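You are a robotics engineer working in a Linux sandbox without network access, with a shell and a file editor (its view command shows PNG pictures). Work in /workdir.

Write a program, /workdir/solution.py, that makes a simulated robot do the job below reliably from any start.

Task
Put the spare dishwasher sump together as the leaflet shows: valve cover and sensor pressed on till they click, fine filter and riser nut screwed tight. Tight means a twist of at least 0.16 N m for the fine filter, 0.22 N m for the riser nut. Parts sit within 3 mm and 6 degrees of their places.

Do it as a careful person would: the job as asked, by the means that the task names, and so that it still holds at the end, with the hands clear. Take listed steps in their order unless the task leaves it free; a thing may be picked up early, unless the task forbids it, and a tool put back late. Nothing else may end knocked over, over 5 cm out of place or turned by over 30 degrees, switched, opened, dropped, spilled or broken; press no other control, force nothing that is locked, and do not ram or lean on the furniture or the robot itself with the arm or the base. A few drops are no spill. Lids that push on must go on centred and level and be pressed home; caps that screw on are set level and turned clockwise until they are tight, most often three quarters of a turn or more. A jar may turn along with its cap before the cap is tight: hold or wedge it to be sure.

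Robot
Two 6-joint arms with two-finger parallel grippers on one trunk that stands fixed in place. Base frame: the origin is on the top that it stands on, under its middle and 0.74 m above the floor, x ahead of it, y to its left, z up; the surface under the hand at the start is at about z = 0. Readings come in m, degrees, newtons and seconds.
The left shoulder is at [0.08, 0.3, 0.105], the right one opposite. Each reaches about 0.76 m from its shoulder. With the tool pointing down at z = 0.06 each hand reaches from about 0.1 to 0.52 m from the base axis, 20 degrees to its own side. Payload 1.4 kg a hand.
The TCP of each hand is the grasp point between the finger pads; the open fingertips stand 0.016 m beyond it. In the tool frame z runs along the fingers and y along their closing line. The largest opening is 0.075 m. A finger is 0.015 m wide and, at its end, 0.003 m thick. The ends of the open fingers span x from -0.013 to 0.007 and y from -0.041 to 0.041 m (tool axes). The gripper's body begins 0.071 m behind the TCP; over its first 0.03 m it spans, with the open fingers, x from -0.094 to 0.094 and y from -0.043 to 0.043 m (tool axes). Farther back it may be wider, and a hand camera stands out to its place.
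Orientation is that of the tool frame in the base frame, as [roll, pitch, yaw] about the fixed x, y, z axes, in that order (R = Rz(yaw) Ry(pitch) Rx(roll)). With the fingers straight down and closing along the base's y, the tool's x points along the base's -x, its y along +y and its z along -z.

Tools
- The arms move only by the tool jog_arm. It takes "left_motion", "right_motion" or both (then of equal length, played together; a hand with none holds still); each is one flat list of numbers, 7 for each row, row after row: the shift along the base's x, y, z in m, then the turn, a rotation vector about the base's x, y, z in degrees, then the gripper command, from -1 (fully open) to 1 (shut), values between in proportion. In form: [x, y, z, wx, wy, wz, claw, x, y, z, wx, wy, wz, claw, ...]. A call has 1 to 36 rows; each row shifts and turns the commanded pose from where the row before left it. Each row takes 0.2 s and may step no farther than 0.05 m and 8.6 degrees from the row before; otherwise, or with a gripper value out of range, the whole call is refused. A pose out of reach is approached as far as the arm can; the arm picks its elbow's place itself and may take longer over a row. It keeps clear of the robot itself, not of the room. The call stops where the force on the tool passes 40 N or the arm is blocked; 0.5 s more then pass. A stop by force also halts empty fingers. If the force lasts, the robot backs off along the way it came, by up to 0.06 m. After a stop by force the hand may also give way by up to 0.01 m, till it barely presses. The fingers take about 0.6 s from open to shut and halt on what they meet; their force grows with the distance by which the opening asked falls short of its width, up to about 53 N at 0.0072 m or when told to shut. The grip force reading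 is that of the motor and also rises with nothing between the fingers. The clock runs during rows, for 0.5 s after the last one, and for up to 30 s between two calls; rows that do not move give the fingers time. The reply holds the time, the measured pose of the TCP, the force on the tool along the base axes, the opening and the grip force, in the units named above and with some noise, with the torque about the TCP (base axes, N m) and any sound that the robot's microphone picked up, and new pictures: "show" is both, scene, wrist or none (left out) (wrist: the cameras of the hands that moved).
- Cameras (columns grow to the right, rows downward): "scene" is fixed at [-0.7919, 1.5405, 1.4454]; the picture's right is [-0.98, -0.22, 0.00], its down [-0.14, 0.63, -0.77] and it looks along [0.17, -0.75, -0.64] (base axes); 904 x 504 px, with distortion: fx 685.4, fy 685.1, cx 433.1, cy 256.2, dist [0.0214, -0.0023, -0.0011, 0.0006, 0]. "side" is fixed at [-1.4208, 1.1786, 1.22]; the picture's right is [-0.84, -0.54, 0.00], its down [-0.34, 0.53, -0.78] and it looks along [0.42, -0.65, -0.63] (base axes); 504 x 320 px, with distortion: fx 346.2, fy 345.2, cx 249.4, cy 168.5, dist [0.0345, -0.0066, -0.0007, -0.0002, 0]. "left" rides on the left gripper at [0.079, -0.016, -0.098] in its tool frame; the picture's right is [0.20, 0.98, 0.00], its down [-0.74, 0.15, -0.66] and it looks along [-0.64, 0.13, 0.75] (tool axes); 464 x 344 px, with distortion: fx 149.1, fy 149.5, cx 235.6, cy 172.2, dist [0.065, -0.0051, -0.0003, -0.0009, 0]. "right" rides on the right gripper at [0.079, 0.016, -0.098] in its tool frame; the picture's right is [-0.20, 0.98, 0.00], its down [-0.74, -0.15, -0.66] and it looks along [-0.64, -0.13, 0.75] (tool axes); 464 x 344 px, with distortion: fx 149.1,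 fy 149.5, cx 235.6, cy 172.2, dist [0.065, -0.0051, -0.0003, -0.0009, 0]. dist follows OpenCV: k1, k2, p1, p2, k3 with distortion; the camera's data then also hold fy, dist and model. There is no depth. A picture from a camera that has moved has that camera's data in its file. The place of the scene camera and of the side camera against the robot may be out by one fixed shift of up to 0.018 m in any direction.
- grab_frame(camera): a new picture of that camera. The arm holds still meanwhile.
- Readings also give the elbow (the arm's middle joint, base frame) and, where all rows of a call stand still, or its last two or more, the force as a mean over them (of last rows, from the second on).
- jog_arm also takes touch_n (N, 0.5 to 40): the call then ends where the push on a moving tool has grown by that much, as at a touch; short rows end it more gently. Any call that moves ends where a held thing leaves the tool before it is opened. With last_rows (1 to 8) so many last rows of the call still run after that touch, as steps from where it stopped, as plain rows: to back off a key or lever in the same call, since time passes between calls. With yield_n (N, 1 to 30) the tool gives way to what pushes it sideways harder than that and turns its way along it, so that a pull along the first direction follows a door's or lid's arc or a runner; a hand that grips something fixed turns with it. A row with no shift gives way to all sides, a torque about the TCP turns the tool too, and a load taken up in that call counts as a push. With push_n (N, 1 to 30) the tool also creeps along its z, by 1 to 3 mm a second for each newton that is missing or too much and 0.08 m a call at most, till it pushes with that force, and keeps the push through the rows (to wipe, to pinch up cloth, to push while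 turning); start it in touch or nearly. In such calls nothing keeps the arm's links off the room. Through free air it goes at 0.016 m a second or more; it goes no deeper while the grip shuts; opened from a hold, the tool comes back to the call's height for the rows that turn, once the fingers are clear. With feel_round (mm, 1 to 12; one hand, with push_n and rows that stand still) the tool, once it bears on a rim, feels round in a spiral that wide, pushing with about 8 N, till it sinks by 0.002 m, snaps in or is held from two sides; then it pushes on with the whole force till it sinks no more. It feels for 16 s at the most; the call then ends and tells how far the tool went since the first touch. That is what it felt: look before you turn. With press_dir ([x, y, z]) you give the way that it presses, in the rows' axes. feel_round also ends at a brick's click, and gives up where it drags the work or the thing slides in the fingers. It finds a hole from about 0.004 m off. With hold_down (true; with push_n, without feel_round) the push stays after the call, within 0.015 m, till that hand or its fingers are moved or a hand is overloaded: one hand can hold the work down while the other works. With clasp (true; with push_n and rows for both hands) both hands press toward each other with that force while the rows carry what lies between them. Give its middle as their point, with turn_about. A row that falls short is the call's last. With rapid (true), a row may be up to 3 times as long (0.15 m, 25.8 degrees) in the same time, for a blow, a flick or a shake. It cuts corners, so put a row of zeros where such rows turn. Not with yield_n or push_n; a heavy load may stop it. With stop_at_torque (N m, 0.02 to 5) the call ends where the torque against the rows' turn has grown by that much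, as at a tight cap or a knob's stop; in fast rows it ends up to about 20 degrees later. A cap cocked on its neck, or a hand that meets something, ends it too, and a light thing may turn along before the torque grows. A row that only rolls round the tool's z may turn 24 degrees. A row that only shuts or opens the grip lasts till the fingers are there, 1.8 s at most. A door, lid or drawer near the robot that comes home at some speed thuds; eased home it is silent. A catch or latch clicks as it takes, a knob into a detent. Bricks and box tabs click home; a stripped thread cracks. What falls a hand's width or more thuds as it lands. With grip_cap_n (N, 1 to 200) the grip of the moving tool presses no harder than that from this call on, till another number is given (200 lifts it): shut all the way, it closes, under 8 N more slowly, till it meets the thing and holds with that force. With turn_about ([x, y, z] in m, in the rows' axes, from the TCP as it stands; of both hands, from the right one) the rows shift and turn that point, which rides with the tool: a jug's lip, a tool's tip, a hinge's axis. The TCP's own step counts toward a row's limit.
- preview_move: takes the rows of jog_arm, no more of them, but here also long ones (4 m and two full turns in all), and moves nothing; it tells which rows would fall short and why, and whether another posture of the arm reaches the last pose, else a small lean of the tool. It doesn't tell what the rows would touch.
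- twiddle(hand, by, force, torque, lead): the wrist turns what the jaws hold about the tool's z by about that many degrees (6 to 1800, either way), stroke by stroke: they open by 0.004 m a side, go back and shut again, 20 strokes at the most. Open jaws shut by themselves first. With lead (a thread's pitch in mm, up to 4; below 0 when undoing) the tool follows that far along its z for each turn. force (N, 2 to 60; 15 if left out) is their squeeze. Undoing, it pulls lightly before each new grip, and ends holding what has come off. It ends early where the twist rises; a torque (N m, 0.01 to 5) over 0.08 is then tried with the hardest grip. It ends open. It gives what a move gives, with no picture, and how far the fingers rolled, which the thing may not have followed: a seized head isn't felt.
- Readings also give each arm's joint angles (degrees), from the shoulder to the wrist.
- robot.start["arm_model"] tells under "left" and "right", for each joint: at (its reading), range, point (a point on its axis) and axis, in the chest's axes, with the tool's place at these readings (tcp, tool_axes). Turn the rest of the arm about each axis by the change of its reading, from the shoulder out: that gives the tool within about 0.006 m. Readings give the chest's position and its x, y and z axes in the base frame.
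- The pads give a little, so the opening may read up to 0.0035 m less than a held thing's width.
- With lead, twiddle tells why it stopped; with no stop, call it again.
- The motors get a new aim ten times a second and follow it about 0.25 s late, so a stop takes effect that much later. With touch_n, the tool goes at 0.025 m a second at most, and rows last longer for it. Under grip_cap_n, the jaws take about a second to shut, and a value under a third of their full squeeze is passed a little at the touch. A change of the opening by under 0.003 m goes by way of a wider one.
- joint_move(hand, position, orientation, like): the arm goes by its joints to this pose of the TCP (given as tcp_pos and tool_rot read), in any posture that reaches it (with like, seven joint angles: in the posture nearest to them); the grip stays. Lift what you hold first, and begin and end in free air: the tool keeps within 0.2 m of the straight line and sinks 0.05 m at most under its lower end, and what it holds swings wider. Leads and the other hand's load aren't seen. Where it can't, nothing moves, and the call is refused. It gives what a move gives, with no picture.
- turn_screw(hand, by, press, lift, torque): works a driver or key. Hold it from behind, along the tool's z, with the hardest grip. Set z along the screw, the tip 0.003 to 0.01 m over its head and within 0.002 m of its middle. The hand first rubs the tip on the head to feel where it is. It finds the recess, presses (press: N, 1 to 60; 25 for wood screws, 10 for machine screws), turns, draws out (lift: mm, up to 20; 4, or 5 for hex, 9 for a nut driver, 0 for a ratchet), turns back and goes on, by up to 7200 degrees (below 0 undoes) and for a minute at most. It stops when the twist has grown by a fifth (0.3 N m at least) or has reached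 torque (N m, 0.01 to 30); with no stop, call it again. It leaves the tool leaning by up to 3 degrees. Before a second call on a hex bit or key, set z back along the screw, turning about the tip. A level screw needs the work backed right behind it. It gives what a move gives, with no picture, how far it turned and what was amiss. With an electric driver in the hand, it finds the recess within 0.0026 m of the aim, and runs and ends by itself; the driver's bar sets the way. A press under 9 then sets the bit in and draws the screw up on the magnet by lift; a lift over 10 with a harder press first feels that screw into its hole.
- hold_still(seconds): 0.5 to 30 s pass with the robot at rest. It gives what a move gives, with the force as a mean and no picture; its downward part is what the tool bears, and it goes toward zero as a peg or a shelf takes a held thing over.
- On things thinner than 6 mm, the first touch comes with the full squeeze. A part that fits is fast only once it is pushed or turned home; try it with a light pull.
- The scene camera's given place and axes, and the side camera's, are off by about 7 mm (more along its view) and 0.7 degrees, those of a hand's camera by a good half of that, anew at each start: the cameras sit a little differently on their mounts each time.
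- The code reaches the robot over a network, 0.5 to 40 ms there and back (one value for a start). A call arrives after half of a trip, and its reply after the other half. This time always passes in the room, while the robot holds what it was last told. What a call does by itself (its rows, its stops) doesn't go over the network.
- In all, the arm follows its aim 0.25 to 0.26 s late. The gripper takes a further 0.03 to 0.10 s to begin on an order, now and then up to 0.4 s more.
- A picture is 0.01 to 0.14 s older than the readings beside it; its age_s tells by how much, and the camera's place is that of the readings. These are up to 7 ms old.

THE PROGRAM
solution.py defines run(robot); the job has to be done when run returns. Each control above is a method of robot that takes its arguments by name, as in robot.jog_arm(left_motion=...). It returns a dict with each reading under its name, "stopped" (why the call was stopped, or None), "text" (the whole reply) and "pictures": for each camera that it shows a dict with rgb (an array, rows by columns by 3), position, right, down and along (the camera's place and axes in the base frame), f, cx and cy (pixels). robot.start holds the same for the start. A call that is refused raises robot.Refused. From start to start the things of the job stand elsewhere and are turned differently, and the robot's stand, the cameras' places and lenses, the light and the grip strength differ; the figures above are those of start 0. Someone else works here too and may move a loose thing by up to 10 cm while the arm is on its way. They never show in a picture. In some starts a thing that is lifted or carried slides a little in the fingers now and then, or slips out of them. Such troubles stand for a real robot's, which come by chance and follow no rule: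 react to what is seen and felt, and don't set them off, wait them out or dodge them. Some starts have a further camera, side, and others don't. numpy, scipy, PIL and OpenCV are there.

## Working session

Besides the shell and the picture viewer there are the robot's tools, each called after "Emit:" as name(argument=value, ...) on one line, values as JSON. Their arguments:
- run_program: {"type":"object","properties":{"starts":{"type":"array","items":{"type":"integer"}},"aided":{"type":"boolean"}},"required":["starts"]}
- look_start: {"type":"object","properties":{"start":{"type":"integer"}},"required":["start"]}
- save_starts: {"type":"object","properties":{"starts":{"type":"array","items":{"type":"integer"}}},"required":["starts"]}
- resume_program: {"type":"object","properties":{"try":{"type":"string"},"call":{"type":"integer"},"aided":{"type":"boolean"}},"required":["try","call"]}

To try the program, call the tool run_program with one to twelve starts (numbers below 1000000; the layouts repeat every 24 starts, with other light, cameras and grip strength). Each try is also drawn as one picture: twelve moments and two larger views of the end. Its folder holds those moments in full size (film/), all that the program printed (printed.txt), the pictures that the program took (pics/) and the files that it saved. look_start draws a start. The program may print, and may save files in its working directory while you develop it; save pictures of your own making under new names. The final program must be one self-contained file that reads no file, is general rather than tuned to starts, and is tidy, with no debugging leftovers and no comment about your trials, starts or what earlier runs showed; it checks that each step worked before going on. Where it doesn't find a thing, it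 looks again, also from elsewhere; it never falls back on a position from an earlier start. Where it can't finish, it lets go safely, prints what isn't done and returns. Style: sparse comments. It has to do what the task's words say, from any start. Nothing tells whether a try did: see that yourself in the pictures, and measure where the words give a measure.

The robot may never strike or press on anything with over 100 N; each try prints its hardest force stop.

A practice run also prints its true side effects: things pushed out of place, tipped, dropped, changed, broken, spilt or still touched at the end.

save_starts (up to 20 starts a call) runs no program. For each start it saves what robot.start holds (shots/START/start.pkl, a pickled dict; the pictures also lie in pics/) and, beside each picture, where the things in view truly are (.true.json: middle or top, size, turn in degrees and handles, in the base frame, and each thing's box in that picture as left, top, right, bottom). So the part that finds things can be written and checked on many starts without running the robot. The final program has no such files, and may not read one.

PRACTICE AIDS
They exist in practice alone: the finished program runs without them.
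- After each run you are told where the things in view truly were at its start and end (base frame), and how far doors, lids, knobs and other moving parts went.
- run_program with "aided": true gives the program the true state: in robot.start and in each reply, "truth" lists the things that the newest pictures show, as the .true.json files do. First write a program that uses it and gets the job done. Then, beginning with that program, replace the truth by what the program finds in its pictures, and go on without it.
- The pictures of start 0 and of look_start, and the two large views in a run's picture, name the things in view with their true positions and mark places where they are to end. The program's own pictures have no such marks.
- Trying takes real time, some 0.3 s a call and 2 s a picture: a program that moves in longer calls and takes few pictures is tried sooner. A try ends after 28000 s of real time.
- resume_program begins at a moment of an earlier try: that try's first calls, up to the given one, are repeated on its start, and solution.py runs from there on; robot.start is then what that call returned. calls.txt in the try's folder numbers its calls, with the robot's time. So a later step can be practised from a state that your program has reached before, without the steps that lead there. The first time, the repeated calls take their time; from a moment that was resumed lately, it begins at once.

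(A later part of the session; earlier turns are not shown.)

```bash
cd /workdir && wc -l src/* && cat mk.sh sm.sh n.sh t30.py
```

```text
  112 src/00_base.py
  116 src/10_linkage.py
  174 src/15_shapes.py
   81 src/17_parts.py
   92 src/20_view.py
   91 src/30_calibrate.py
   91 src/35_fit.py
   86 src/36_find.py
  208 src/40_robot.py
  185 src/50_scene.py
  211 src/60_handling.py
  220 src/70_job.py
 1667 total
#!/bin/bash
# mk.sh [run call] : dev build of the whole program, optionally resuming
python3 build.py exp_common.py exp_run.py
[ -n "$1" ] && sed -i "s#^RESUME=None#RESUME='/workdir/runs/$1/state_$2.pkl'#" solution.py
python3 -m py_compile solution.py
#!/bin/bash
# sm.sh [prefix] : events of all runs with this prefix (default: last)
p=${1:-$(ls runs | tail -1 | cut -c1-3)}
for r in runs/${p}_*; do echo "== $r"; grep -a "TROUBLE\|STOP\|END\|find" $r/notes.txt | sed 's/  */ /g; s/np.float64//g; s/array//g' | cut -c1-${W:-170}; done
#!/bin/bash
# n.sh [run] : notes of a run (default: last)
r=${1:-$(ls runs | tail -1)}; sed "s/'size': \[[^]]*\], //; s/'centre': //; s/np.float64//g; s/  */ /g" runs/$r/notes.txt | cut -c1-${W:-220}
from off import *
import lib; np.set_printoptions(precision=0)
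class Done(Exception): pass
def pick(s,part,way,slide=np.zeros(3)): s.got=(way,slide); raise Done
Job.pick=pick
for n in map(int,sys.argv[1:]):
    S=charted(n); out=[]
    for p in S.parts:
        if p.pose is None: out.append(p.name.split()[1][:4]+':none'); continue
        t0=time.time(); cov=S.covered(p); plan=None if cov else S.plan(p); nm=p.name.split()[1][:4]
        if plan is None:
            try: S.extract(p)
            except Done: w,sl=S.got; out.append(f"{nm}:{'COV' if cov else 'EXTR'}({w.arm.side[0]} c{w.cost:.1f} o{1000*w.opening:.0f} yaw{deg(hand_yaw(w.hand)):.0f} p{deg(np.arcsin(w.hand[2,0])):.0f} {1000*sl[:2]} {time.time()-t0:.0f}s)")
            except Trouble as e: out.append(f'{nm}:IMPOSSIBLE')
        else: out.append(f"{nm}:{plan[0].arm.side[0]}{'' if plan[2] else '+'}{price(plan):.1f}")
        p.pose,p.done=S.sump@p.home,True
    print(n,*out,flush=True)
```

```bash
cd /workdir && cat src/60_handling.py
```

```text
Way = namedtuple("Way", "cost arm hold hand q opening")
HOVER, PLAY = 0.032, 0.012
RIGHTING = np.array([-57, -54, -51, 51, 54, 57])


class Handler(Scene):
    """Plans grasps and moves parts about."""

    def ways(self, part, poses, holds, lift=HOVER, extra=0.0, opening=None):
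        """For each arm and hold, the easiest way to have the part in one of these poses."""
        hands = poses[:, None] @ holds
        solids = nearby([s for s in self.obstacles(part) if s not in self.cloths], poses[0, :3, 3], 0.3)
        ways, opening = [], min(OPEN, opening or part.width + PLAY)
        for arm in self.arms:
            q, found = arm.solve(hands)
            found &= arm.slack(q) > rad(3)
            cost = np.full(found.shape, np.inf)
            if found.any():
                above, reached = arm.reach(frame(UP * lift) @ hands[found], q[found])
                gaps = self.gaps(arm, np.array([q[found], above]), solids, opening).min(0)
                soft = self.gaps(arm, q[found], self.cloths, opening)
                lean = norm(offset(arm.true(above), hands[found])[:, 3:], axis=1)
                strain = np.exp(-arm.slack(q[found]) / 0.1) + 8 * lean + 2 * (1 + hands[found][:, 2, 2])
                crowding = 0.05 * (np.exp(-gaps / 0.005) + np.exp(-np.maximum(soft, -0.012) / 0.008)).sum(1)
                cost[found] = np.where(reached & (gaps.min(1) > 0.0003) & (lean < 0.25), strain + crowding, np.inf)
            cost += np.reshape(extra, (-1, 1))
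            ways += [Way(cost[i, j], arm, holds[j], hands[i, j], q[i, j], opening) for j, i in enumerate(cost.argmin(0))]
        return ways

    def homeward(self, part):
        """The holds with which the part can be put in its place, and the ways to do so."""
        holds = part.holds(range(-35, 36, 7) if isinstance(part.shape, Ball) else [0])
        homes = part.spins(self.sump @ part.home) @ part.drop
        return holds, self.ways(part, homes, holds, part.entry + 0.008 - homes[0, 2, 3])

    def clearings(self, part, near):
        """Level spots with room for the part and a hand, the handiest for both arms first."""
        if part is self.plate:
            return [pose[:3, 3] + UP * 0.014 for pose in self.trays.values() if pose is not None][::-1]
        points = lattice((0.12, -0.5), (0.42, 0.5), 0.02, 0.007).reshape(-1, 3)
        standing = [solid for solid in self.obstacles(part) if isinstance(solid, Heap) or solid.top > 0.005]
        room = gap(standing, points) - part.shape.radius
        reach = np.max([norm(points - arm.foot, axis=1) for arm in self.arms], 0)
        merit = np.minimum(room, 0.04) - 0.5 * np.maximum(reach - 0.37, 0) - 0.02 * norm(points - near, axis=1)
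        spots = []
        for i in np.argsort(-merit):
            if room[i] > 0.015 and len(spots) < 8 and all(norm(points[i] - spot) > 0.04 for spot in spots):
                spots.append(np.r_[points[i, :2], self.floor(points[i])])
        return spots

    def stopover(self, part, rest, tilts, onward):
        """Ways to pick the part and to set it down, resting thus, where the onward step is easy."""
        holds, options = part.holds(tilts), []
        picks = self.ways(part, part.spins(part.pose), holds)
        leans = range(-18, 19, 3) if abs(part.tilt - rest) > 40 else [0]
        for spot in self.clearings(part, part.middle) if min(pick.cost for pick in picks) < np.inf else []:
            poses, extra = [], []
            for yaw, tilt in product(rad(range(0, 360, 15)), {rest, -rest}):
                if yaw == 0 or part.folds <= 2 or rest == LYING:
                    cost = onward(part.laid(spot, yaw, tipped(tilt)))
                poses += [part.laid(spot, yaw, tipped(tilt + lean)) for lean in leans]
                extra += [cost + 0.3 * abs(lean) for lean in leans]
            pair = cheapest(picks, self.ways(part, np.array(poses), holds, extra=extra))
            options += [pair] * bool(price(pair) < np.inf)
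            if len(options) > 2:
                break
        return min(options, key=price, default=None)

    def plan(self, part):
        """Ways to pick the part and to put it down, and whether that is at its place or a stopover."""
        holds, homes = self.homeward(part)

        def direct(pose):
            return cheapest(self.ways(part, part.spins(pose), holds), homes)

        def righting(pose):
            return min(way.cost for way in self.ways(part, part.spins(pose), part.holds(RIGHTING)))

        if part.tilt < 40:
            if price(direct(part.pose)) < np.inf:
                return *direct(part.pose), True
            pair = self.stopover(part, UPRIGHT, range(-35, 36, 7), lambda pose: price(direct(pose)))
        elif part.tilt < 140:
            pair = (self.stopover(part, UPRIGHT, RIGHTING, lambda pose: price(direct(pose)))
                    or self.stopover(part, LYING, np.r_[-126:-53:12, 54:127:12], righting))
        else:
            pair = self.stopover(part, LYING, RIGHTING + 90 * np.sign(RIGHTING), righting)
        return pair and (*pair, False)

    def pick(self, part, way, slide=np.zeros(3)):
        """Takes the part this way, coming in and going out by the slide; tells whether it was still there."""
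        arm, part.pose = way.arm, way.hand @ inv(way.hold)
        arm.opening = way.opening
        self.claim(arm, arm.reach(frame(slide + UP * HOVER) @ way.hand, way.q)[0])
        seen = fit(part.shape, part.pose, self.snap(arm), [0.004, 0.004, 0.0003, 0.002, 0.002, 0.03],
                   (6, 3, 1.5), self.screens(part.middle, part))
        note('hover', part.name, round(seen.share, 2), 1000 * offset(part.pose, seen.pose))
        if seen.share > 0.35:
            part.pose = seen.pose
        elif norm(part.middle - part.unseen_at) > 0.005:
            part.unseen_at = part.middle
            self.find(part, part.middle)
            return False
        hand = part.pose @ way.hold
        self.glide(arm, frame(slide + UP * 0.014) @ hand)
        self.settle(arm, frame(slide + UP * 0.014) @ hand)
        self.lower(arm, frame(slide) @ hand)
        note('down', 1000 * offset(arm.pose, hand))
        if offset(hand, arm.pose)[2] < 0.007 and slide.any():
            self.glide(arm, hand, 0.025)
        self.settle(arm, hand)
        if offset(hand, arm.pose)[2] > 0.005:
            raise Trouble("the fingers came down on something")
        self.grasp(arm, part.squeeze)
        note('grip', arm.width, self.reply[arm.side + '_grip_force'], 1000 * offset(arm.pose, hand))
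        if norm(offset(hand, arm.pose)[:2]) > 0.007:
            raise Trouble("the fingers caught something else")
        held = inv(arm.pose) @ part.pose
        held[1, 3] -= (held @ way.hold)[1, 3]
        arm.stance = part.pose[:3, :3]
        self.take(arm, part, held)
        if slide.any() and self.glide(arm, frame(slide + UP * 0.003) @ hand, 0.03) or self.rise(arm, HOVER):
            raise Trouble("it did not come along")
        return True

    def grasp(self, arm, force):
        opening = arm.opening
        self.squeeze(arm, force)
        if not max(0.003, opening - PLAY - 0.007) < arm.width < opening - 0.002:
            raise Trouble("the fingers missed it")

    def take(self, arm, part, held):
        part.pose, arm.held = None, held
        arm.load = np.c_[carry(held, part.shape.skin), 0 * part.shape.skin[:, 0]]

    def inspect(self, arm, part, views):
        seen = fit(part.shape, arm.pose @ arm.held, views, [0.0015, 0.001, 0.001, 0.04, 0.06, 0.03], (4, 2, 1.5),
                   about=arm.pose @ frame(UP * (TIP - part.depth)))
        note('inhand', round(seen.share, 2), 1000 * offset(arm.held, inv(arm.pose) @ seen.pose), arm.width, slid(self, arm, part, seen.pose))
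        if seen.share < 0.4 or arm.width < 0.4 * part.width:
            raise Trouble("it has slipped in the fingers")
        self.take(arm, part, inv(arm.pose) @ seen.pose)

    def release(self, arm, part):
        part.pose, arm.held, arm.load = arm.pose @ arm.held, None, None
        self.spread(arm, arm.width + 0.009)

    def set_down(self, part, way):
        arm, pose = way.arm, way.hand @ inv(way.hold)
        self.claim(arm, arm.reach(frame(UP * HOVER) @ way.hand, way.q)[0])
        hand = pose @ inv(arm.held)
        self.glide(arm, frame(UP * 0.012) @ hand)
        self.lower(arm, frame(-UP * 0.0015) @ hand)
        note('setdown', 1000 * offset(hand, arm.pose), part.name, tru(self, part.name))
        self.release(arm, part)
        self.rise(arm, HOVER)
        if part.tilt < 3 and arm.stance[2, 2] > 0.99:
            part.pose = self.rested(part, part.pose)
        else:
            self.find(part, part.middle)

    def lay_aside(self, arm, part):
        """Sets the held part down as it lay before, wherever there is room for it."""
        for spot in self.clearings(part, arm.pose[:3, 3]):
            poses = np.array([part.laid(spot, yaw, arm.stance) for yaw in rad(range(0, 360, 15))])
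            way = self.ways(part, poses, inv(arm.held)[None], opening=arm.width + PLAY)[self.arms.index(arm)]
            if way.cost < np.inf:
                return self.set_down(part, way)
        raise Trouble(f"there is no room to set the {part.name} down")

    def covered(self, part):
        """Whether a cloth may hang over the part."""
        rim = carry(part.pose, part.shape.skin) * [1, 1, 0] + UP * (part.pose @ part.grip)[2, 3]
        return gap(self.cloths, rim).min() < 0.003

    def extract(self, part):
        """Takes the part out of a tight spot by any grip that fits, and lays it aside."""
        skin, covered, options = carry(part.pose, part.shape.skin), self.covered(part), []
        levels = [max(skin[:, 2].min() + 0.0025, part.middle[2] - 0.004)]
        if part.tilt < 20 and part.shape.height > 0.03:
            levels.append(skin[:, 2].max() - 0.009)
        for yaw, play, level in product(heading(part.pose) + rad(range(0, 360, 15)), (0.005, 0.011), levels):
            (ahead, side, _), gripped = rot(UP * yaw).T, skin[skin[:, 2] > level]
            width, before, after = (np.ptp(gripped @ rot(UP * (yaw + turn))[:, 1]) for turn in (0, -0.1, 0.1))
            if width + play > OPEN:
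                continue
            tip = part.middle * [1, 1, 0] + UP * (level + 0.004) + ((gripped - part.middle) @ side).max() * side - width / 2 * side
            holds = inv(part.pose) @ [hand_pose(tip, yaw, pitch) @ frame(UP * (0.004 - TIP)) for pitch in rad([0, -20, 20])]
            extra = 0.003 / play + max(0, 4 * (abs(after - before) + 2 * width - before - after) / width)
            ends = self.ways(part, part.pose[None], holds, extra=extra, opening=width + play)
            if not covered:
                options += [(way.cost, way, np.zeros(3)) for way in ends]
            for slide in np.outer([-0.03, -0.018, 0.018, 0.03] * bool(covered), ahead):
                gain = (gap(self.cloths, skin + slide) - gap(self.cloths, skin)).mean() / norm(slide)
                if gain > 0.3 and gap(self.things(part), skin + slide + UP * 0.002).min() > 0.001:
                    starts = self.ways(part, (frame(slide) @ part.pose)[None], holds, opening=width + play)
                    options += [(end.cost + 2 * start.cost - 4 * gain, end, slide) for start, end in zip(starts, ends)]
        cost, way, slide = min(options, key=lambda option: option[0], default=(np.inf, None, None))
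        if cost == np.inf:
            raise Trouble("no hand can take it from where it lies")
        note('extract', cost, way.opening, deg(hand_yaw(way.hand)), slide * 1000)
        if self.pick(part, way, slide):
            self.lay_aside(way.arm, part)


def price(pair):
    return pair[0].cost + pair[1].cost


def cheapest(picks, puts):
    return min(zip(picks, puts), key=price)
```

```bash
cd /workdir && cat src/00_base.py src/10_linkage.py src/17_parts.py
```

```text
"""Assembles the spare dishwasher sump with two arms and their hand cameras."""
from collections import namedtuple
from contextlib import suppress
from copy import copy
from functools import cached_property, reduce
from itertools import product

import cv2
import numpy as np
from numpy.linalg import inv, norm
from scipy.sparse import csr_matrix
from scipy.spatial.transform import Rotation

UP = np.array([0.0, 0.0, 1.0])
DOWN = np.diag([-1.0, 1.0, -1.0])
BENCH = (-0.04, -0.72), (0.58, 0.72)
SPHERE = np.array([p / norm(p) for p in product((-1, 0, 1), repeat=3) if any(p)])
rad, deg = np.radians, np.degrees


class Trouble(Exception):
    pass


class NoWay(Trouble):
    pass


def rot(v):
    return cv2.Rodrigues(np.array(v, float))[0]


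def rotvec(R):
    return Rotation.from_matrix(R.reshape(-1, 3, 3)).as_rotvec().reshape(R.shape[:-1])


def mended(R):
    return Rotation.from_matrix(R).as_matrix()


def frame(p=(0, 0, 0), R=None):
    T = np.eye(4)
    T[:3, 3] = p
    if R is not None:
        T[:3, :3] = R
    return T


def twist(x):
    return frame(x[:3], rot(x[3:]))


def tipped(degrees):
    return rot([0, rad(degrees), 0])


def flat(p, yaw=0.0):
    return frame(p, rot(UP * yaw))


def nudged(T, x):
    """T shifted by x[:3] and turned about its own origin by x[3:], both in the outer axes."""
    return frame(T[:3, 3] + x[:3], rot(x[3:]) @ T[:3, :3])


def offset(A, B):
    turn = rotvec(B[..., :3, :3] @ A[..., :3, :3].swapaxes(-1, -2))
    return np.concatenate([B[..., :3, 3] - A[..., :3, 3], turn], -1)


def carry(T, P):
    P = np.asarray(P)
    return P @ T[..., :3, :3].swapaxes(-1, -2) + (T[..., None, :3, 3] if P.ndim > 1 else T[..., :3, 3])


def hand_pose(p, yaw=0.0, pitch=0.0, roll=0.0):
    """Fingers down, the camera looking along yaw; pitch swings the fingers the way it looks."""
    return frame(p, rot(UP * yaw) @ rot([0, -pitch, 0]) @ rot([roll, 0, 0]) @ DOWN)


def heading(T):
    return np.arctan2(T[1, 0], T[0, 0])


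def hand_yaw(T):
    return np.arctan2(-T[..., 0, 1], T[..., 1, 1])


def wrap(a, period=2 * np.pi):
    return (a + period / 2) % period - period / 2


def unit(v):
    return v / np.maximum(norm(v, axis=-1, keepdims=True), 1e-12)


def cross(a, b):
    return a[..., [1, 2, 0]] * b[..., [2, 0, 1]] - a[..., [2, 0, 1]] * b[..., [1, 2, 0]]


def skew(v):
    return cross(np.eye(3), v[..., None, :])


def blur(image, sigma):
    return cv2.GaussianBlur(image, (0, 0), sigma)


def sample(image, uv, how=cv2.INTER_LINEAR, border=cv2.BORDER_REPLICATE):
    uv = np.asarray(uv, np.float32)
    out = cv2.remap(image, uv.reshape(-1, uv.shape[-2], 2), None, how, borderMode=border)
    return out.reshape(uv.shape[:-1] + image.shape[2:])
class Linkage:
    """An arm's kinematics, and the errors that lie between its readings and its true pose."""

    JOINTS = [0, 1, 3, 4, 5, 6]
    # joint offsets, pose of the foot, sag of three joints, seat of the camera
    SPREAD = np.repeat([0.006, 0.06, 0.015, 0.015, 0.005, 0.005, 0.005, 0.006], [1, 5, 3, 2, 1, 3, 3, 3])

    def __init__(self, start, side):
        model, chest = start["arm_model"][side], np.array(start["chest position"])
        axes, points, zero, limits = (np.array(model[key], float)[self.JOINTS]
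                                      for key in ("axis", "point", "at", "range"))
        self.side, self.sign = side, 1 if side == "left" else -1
        self.axes, self.points = unit(axes), points + chest
        self.zero, self.limits = rad(zero), rad(limits)
        self.tool = frame(model["tcp"] + chest, mended(np.transpose(model["tool_axes"])))
        self.foot = self.points[0] * [1, 1, 0]
        self.screws = np.zeros((6, 4, 4))
        self.screws[:, :3, :3] = skew(self.axes)
        self.screws[:, :3, 3] = cross(self.points, self.axes)
        self.seat = inv(self.reading(start)) @ camera_pose(start["pictures"][side])
        self.errors = np.zeros(len(self.SPREAD))

    def reading(self, reply):
        turn = Rotation.from_euler("xyz", reply[self.side + "_tool_rot"], degrees=True)
        return frame(reply[self.side + "_tcp_pos"], turn.as_matrix())

    def angles(self, reply):
        near = rad(np.array(reply[self.side + "_joint angles"])[self.JOINTS])
        return self.solve(self.reading(reply), near, self.chain)[0]

    @property
    def mount(self):
        return nudged(self.seat, self.errors[15:])

    def chain(self, q, T=np.eye(4)):
        """The tool's pose as it is read, and a point and the axis of each joint."""
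        T = np.broadcast_to(T, q.shape[:-1] + (4, 4))
        points, axes = [], []
        for j, S in enumerate(self.screws):
            points.append(T[..., :3, :3] @ self.points[j] + T[..., :3, 3])
            axes.append(T[..., :3, :3] @ self.axes[j])
            a = (q[..., j] - self.zero[j])[..., None, None]
            T = T @ (np.eye(4) + np.sin(a) * S + (1 - np.cos(a)) * (S @ S))
        return T @ self.tool, np.stack(points, -2), np.stack(axes, -2)

    def weight(self, q):
        """The torque that the arm's weight puts on the shoulder, elbow and wrist."""
        T, points, axes = self.chain(q)
        middles = np.concatenate([(points[..., 1:4, :] + points[..., 2:5, :]) / 2,
                                  points[..., 5:, :] + 0.03 * T[..., None, :3, 2]], -2)
        pulls = np.outer([-13.7, -9.8, -4.4, -10.8], UP)
        return np.stack([(cross(middles[..., j:, :] - points[..., j + 1, None, :], pulls[j:])
                          * axes[..., j + 1, None, :]).sum((-1, -2)) for j in range(3)], -1)

    def true_chain(self, q):
        bent = q + self.errors[:6]
        bent[..., 1:4] += self.errors[12:15] * self.weight(q)
        return self.chain(bent, frame(self.foot) @ twist(self.errors[6:12]) @ frame(-self.foot))

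    def true(self, q):
        return self.true_chain(q)[0]

    def solve(self, goal, near=None, chain=None):
        """The joint readings at which the tool truly has these poses, and whether there are any."""
        if near is None:
            wrist = goal[..., :3, :] @ [-0.044, 0, -0.165, 1] - self.foot
            bearing = np.arctan2(wrist[..., 1], wrist[..., 0])
            near = np.tile(rad([0.0, 20, 80, 70, 90, 0]), bearing.shape + (1,))
            near[..., 0] = bearing * np.sign(self.axes[0, 2])
            near[..., 5] = wrap(hand_yaw(goal) - bearing) * np.sign(self.axes[5, 2])
        q = np.broadcast_to(near, goal.shape[:-2] + (6,)).copy()
        for _ in range(16):
            T, points, axes = (chain or self.true_chain)(q)
            miss = offset(T, goal) * [1, 1, 1, 0.2, 0.2, 0.2]
            if np.abs(miss).max() < 1e-6:
                break
            J = np.concatenate([cross(axes, T[..., None, :3, 3] - points), 0.2 * axes], -1)
            step = np.linalg.solve(J @ J.swapaxes(-1, -2) + 1e-5 * np.eye(6), J @ miss[..., None])[..., 0]
            q += step / np.maximum(1, np.abs(step).max(-1, keepdims=True) / 0.4)
        return q, norm(miss, axis=-1) < 1e-4

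    def reach(self, goal, near=None):
        """Like solve, but the tool leans outward as far as the wrist's limit asks."""
        goal = goal.copy()
        for _ in range(8):
            near, found = self.solve(goal, near)
            excess = np.clip(near[..., 3:4] - self.limits[3, 1] + rad(3), 0, 0.4)
            if excess.max() < 0.005:
                break
            lean = Rotation.from_rotvec(-0.6 * excess * self.chain(near)[2][..., 3, :])
            goal[..., :3, :3] = lean.as_matrix() @ goal[..., :3, :3]
        return near, found & (self.slack(near) > rad(1.5))

    def slack(self, q):
        return np.minimum(q - self.limits[:, 0], self.limits[:, 1] - q).min(-1)

    def sensitivity(self, q):
        """How the camera's pose changes with each of the errors."""
        T, points, axes = self.true_chain(q)
        eye, zero, R = carry(T, self.mount[:3, 3]), np.zeros((3, 3)), T[:3, :3]
        joints = np.c_[cross(axes, eye - points), axes].T
        foot = np.block([[np.eye(3), -skew(eye - self.foot)], [zero, np.eye(3)]])
        return np.c_[joints, foot, joints[:, 1:4] * self.weight(q), np.block([[R, zero], [zero, R]])]

    def body(self, q, width, load=None):
        """Balls that cover the links, the hand and what it holds: their middles and radii."""
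        T, points, axes = self.true_chain(q)
        shares = np.linspace(0, 1, 5)[:, None]
        links = [points[..., j, None, :] * (1 - shares) + points[..., j + 1, None, :] * shares for j in (1, 2)]
        links.append(points[..., 4:5, :] + 0.02 * self.sign * axes[..., 4:5, :])
        hand = [(x, y, -0.08, 0.022) for x in (-0.08, -0.044, -0.008) for y in (-0.04, 0, 0.04)]
        hand += [(-0.044, 0, z, 0.038) for z in (-0.115, -0.15, -0.19)]
        hand += [(*self.seat[:3, 3] + [0.005, 0, -0.006], 0.032), (0.03, 0, -0.117, 0.018)]
        hand += [(*p, 0) for cut in FINGER for way in (-1, 1) for p in finger_cut(cut, width, way, 3 + (cut[0] < -0.01))]
        hand = np.array(hand if load is None else hand + list(load))
        return np.concatenate(links + [carry(T, hand[:, :3])], -2), np.r_[[0.048] * 11, hand[:, 3]]
# A paint is a range of hues (degrees), a range of colour depths and, if given, the most light.
PLAIN, RED, GREEN = ((0, 360), (0, 0.19)), ((-25, 15), (0.7, 9)), ((115, 170), (0.45, 9))
CLOTHS = {RED: ((-25, 24), (0.17, 9)), GREEN: ((115, 170), (0.17, 9))}
TRAYS = [(((58, 105), (0.13, 0.6)), Shape([Solid((-110, 110), (-100, 100), (0, 4)), *fence((110, 100), (106, 96), (0, 14)),
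                                          drum(9.5, (0, 12), -70, -63), drum(8, (0, 7), -70, 61)])),
         (((-150, -105), (0.2, 0.9)), Shape([Solid((-110, 110), (-100, 100), (0, 4)), *fence((110, 100), (106, 96), (0, 16)),
                                              Solid((72, 78), (-75, 75), (0, 12)), Solid((-16, -10), (-75, 75), (0, 12)),
                                              drum(15, (0, 12), -75, 0)]))]


UPRIGHT, LYING, INVERTED = 0, 90, 180


class Part:
    """A loose part: its looks, its place in the sump's frame, and how it is held and put in (mm, N, N m)."""

    def __init__(self, name, shape, paint, home, grip, depth, width, entry, rims=(), squeeze=60, rests=(UPRIGHT,),
                 folds=24, turn=0, drop=0, lean=(0, 0), draw=(0, 0), clicks=False, torque=0, leeway=2.8):
        self.name, self.shape, self.paint, self.squeeze, self.rests, self.folds = name, shape, paint, squeeze, rests, folds
        self.home, self.grip = flat(np.array(home) / 1000, rad(turn)), frame(np.array(grip) / 1000)
        self.depth, self.width, self.entry, self.leeway = np.array([depth, width, entry, leeway]) / 1000
        self.rims, self.drop = np.array(rims) / 1000, frame(UP * drop / 1000, rot(rad([*lean, 0])))
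        self.draw, self.clicks, self.torque = np.r_[draw, 0] / 1000, clicks, torque
        self.pose, self.unseen_at, self.done = None, np.zeros(3), False

    @property
    def middle(self):
        return carry(self.pose, UP * self.shape.height / 2)

    @property
    def tilt(self):
        return deg(np.arccos(np.clip(self.pose[2, 2], -1, 1)))

    def laid(self, spot, yaw, stance):
        """The pose in which the part, in this stance and then turned, rests on this spot."""
        pose = frame(spot, rot(UP * yaw) @ stance) @ frame(-UP * self.shape.height / 2)
        return frame(UP * (spot[2] - carry(pose, self.shape.skin)[:, 2].min())) @ pose

    def holds(self, tilts):
        """Poses of the gripping hand in the part's frame, tilted from its axis by these angles."""
        holds = []
        for tilt, yaw in product(rad(tilts), rad([90, -90] if self.folds == 1 else [0])):
            depth = np.interp(abs(tilt), rad([0, 35, 60, 90, 130]), [self.depth, self.depth - 0.003, 0.003, 0.005, 0.0008])
            holds.append(self.grip @ hand_pose((0, 0, 0), yaw, tilt) @ frame(UP * (depth - TIP)))
        return np.array(holds)

    def spins(self, pose):
        """The poses in which the part looks the same."""
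        if self.folds > 2:
            pose = pose @ flat((0, 0, 0), np.arctan2(pose[2, 1], pose[2, 0] + 1e-6))
        return pose @ np.array([flat((0, 0, 0), 2 * np.pi * k / self.folds) for k in range(self.folds)])


def parts():
    red, orange, yellow, green, blue = 0.7 * np.array([(1, -1, 0), (1, 0, -1), (0.3, 0.7, -1), (-1, 1, 0), (-1, 0, 1)])
    seal = Turned([(15.5, 0, 1.4), (16.8, 1.4, 6.3), (15.5, 6.3, 7.7)], red, [circle(11.7, 7, -red)])
    sensor = Turned([(4.6, 0, 7), (8, 7, 17.6), (6.6, 17.6, 19)], green, [circle(3.9, 19, -green)])
    cover = Turned([(14.9, 0, 15), (14, 15, 16)], yellow, [circle(11.5, 0, -BRIGHT)])
    plate = Shape([Solid((-57, 57), (-87, 87), (0, 1.9)), Solid((-37.6, -29.8), (-29, 3.4), (0, 19.5))],
                  [oblong(57, 87, 2, BRIGHT, spacing=8), circle(24.5, 2, -BRIGHT, *WELL), circle(12, 2, -BRIGHT, *RISER),
                   *(oblong(a, 16.2, z, -BRIGHT, -33.7, -12.8, 5) for a, z in ((3.9, 2), (3.4, 19.8)))])
    nut = Turned([(17.6, 0, 1), (18.6, 1, 17), (17.6, 17, 18)], ANY, [circle(11.5, z, -BRIGHT) for z in (0, 18)])
    mesh = Turned([(24, 0, 50), (29.6, 50, 52.5), (26.7, 52.5, 67.5)], ANY, [circle(20.4, 67.5, -BRIGHT)])
    strainer = Turned([(18.5, 0, 31), (25.2, 31, 33.5)], blue, [oblong(16, 3.5, z, ANY, spacing=3) for z in (33.6, 50)],
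                      [Solid((-16, 16), (-3.5, 3.5), (33.5, 49.9))])
    anyhow = UPRIGHT, LYING, INVERTED
    return [Part("riser seal", seal, RED, (*RISER, 52.7), (0, 14, 3.8), 3, 6, 87, squeeze=12,
                 drop=27.3, lean=(20, 0), draw=(0, 3), leeway=8),
            Part("valve ball", Ball([(7.8, 0, 15.6)], orange), ((43, 72), (0.8, 9)), (*SEAT, 40.2), (0, 0, 7.8), 6, 16, 50,
                 squeeze=30, drop=8.5, leeway=4),
            Part("water sensor", sensor, GREEN, (*SOCKET, 41.3), (0, 0, 13), 5, 16, 47.5, [47.5], 40, anyhow, clicks=True),
            Part("valve cover", cover, ((76, 100), (0.6, 9)), (*SEAT, 42.8), (0, 0, 9), 6, 30, 57, [50.2], 40, anyhow,
                 clicks=True),
            Part("sieve plate", plate, PLAIN, (0, 0, 61.6), (-33.7, -12.8, 12), 8, 9, 83, [82.2], folds=1,
                 drop=6.3, lean=(2.5, -2.5), draw=(-2.5, -2.5), leeway=1.5),
            Part("riser nut", nut, ((0, 360), (0, 0.25), 4.6), (*RISER, 63.6), (0, 0, 10), 7, 37.4, 81, [81], rests=(UPRIGHT, LYING),
                 drop=10, torque=0.22),
            Part("fine filter", mesh, PLAIN, (*WELL, 14.3), (0, 0, 61), 7, 53.4, 63.6, [63.6, 39.7], rests=anyhow,
                 drop=3, torque=0.16),
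            Part("coarse strainer", strainer, ((-150, -110), (0.5, 9)), (*WELL, 51.3), (0, 0, 43), 8, 7, 82, [82], 40,
                 (UPRIGHT, LYING), folds=2, turn=90)]
```

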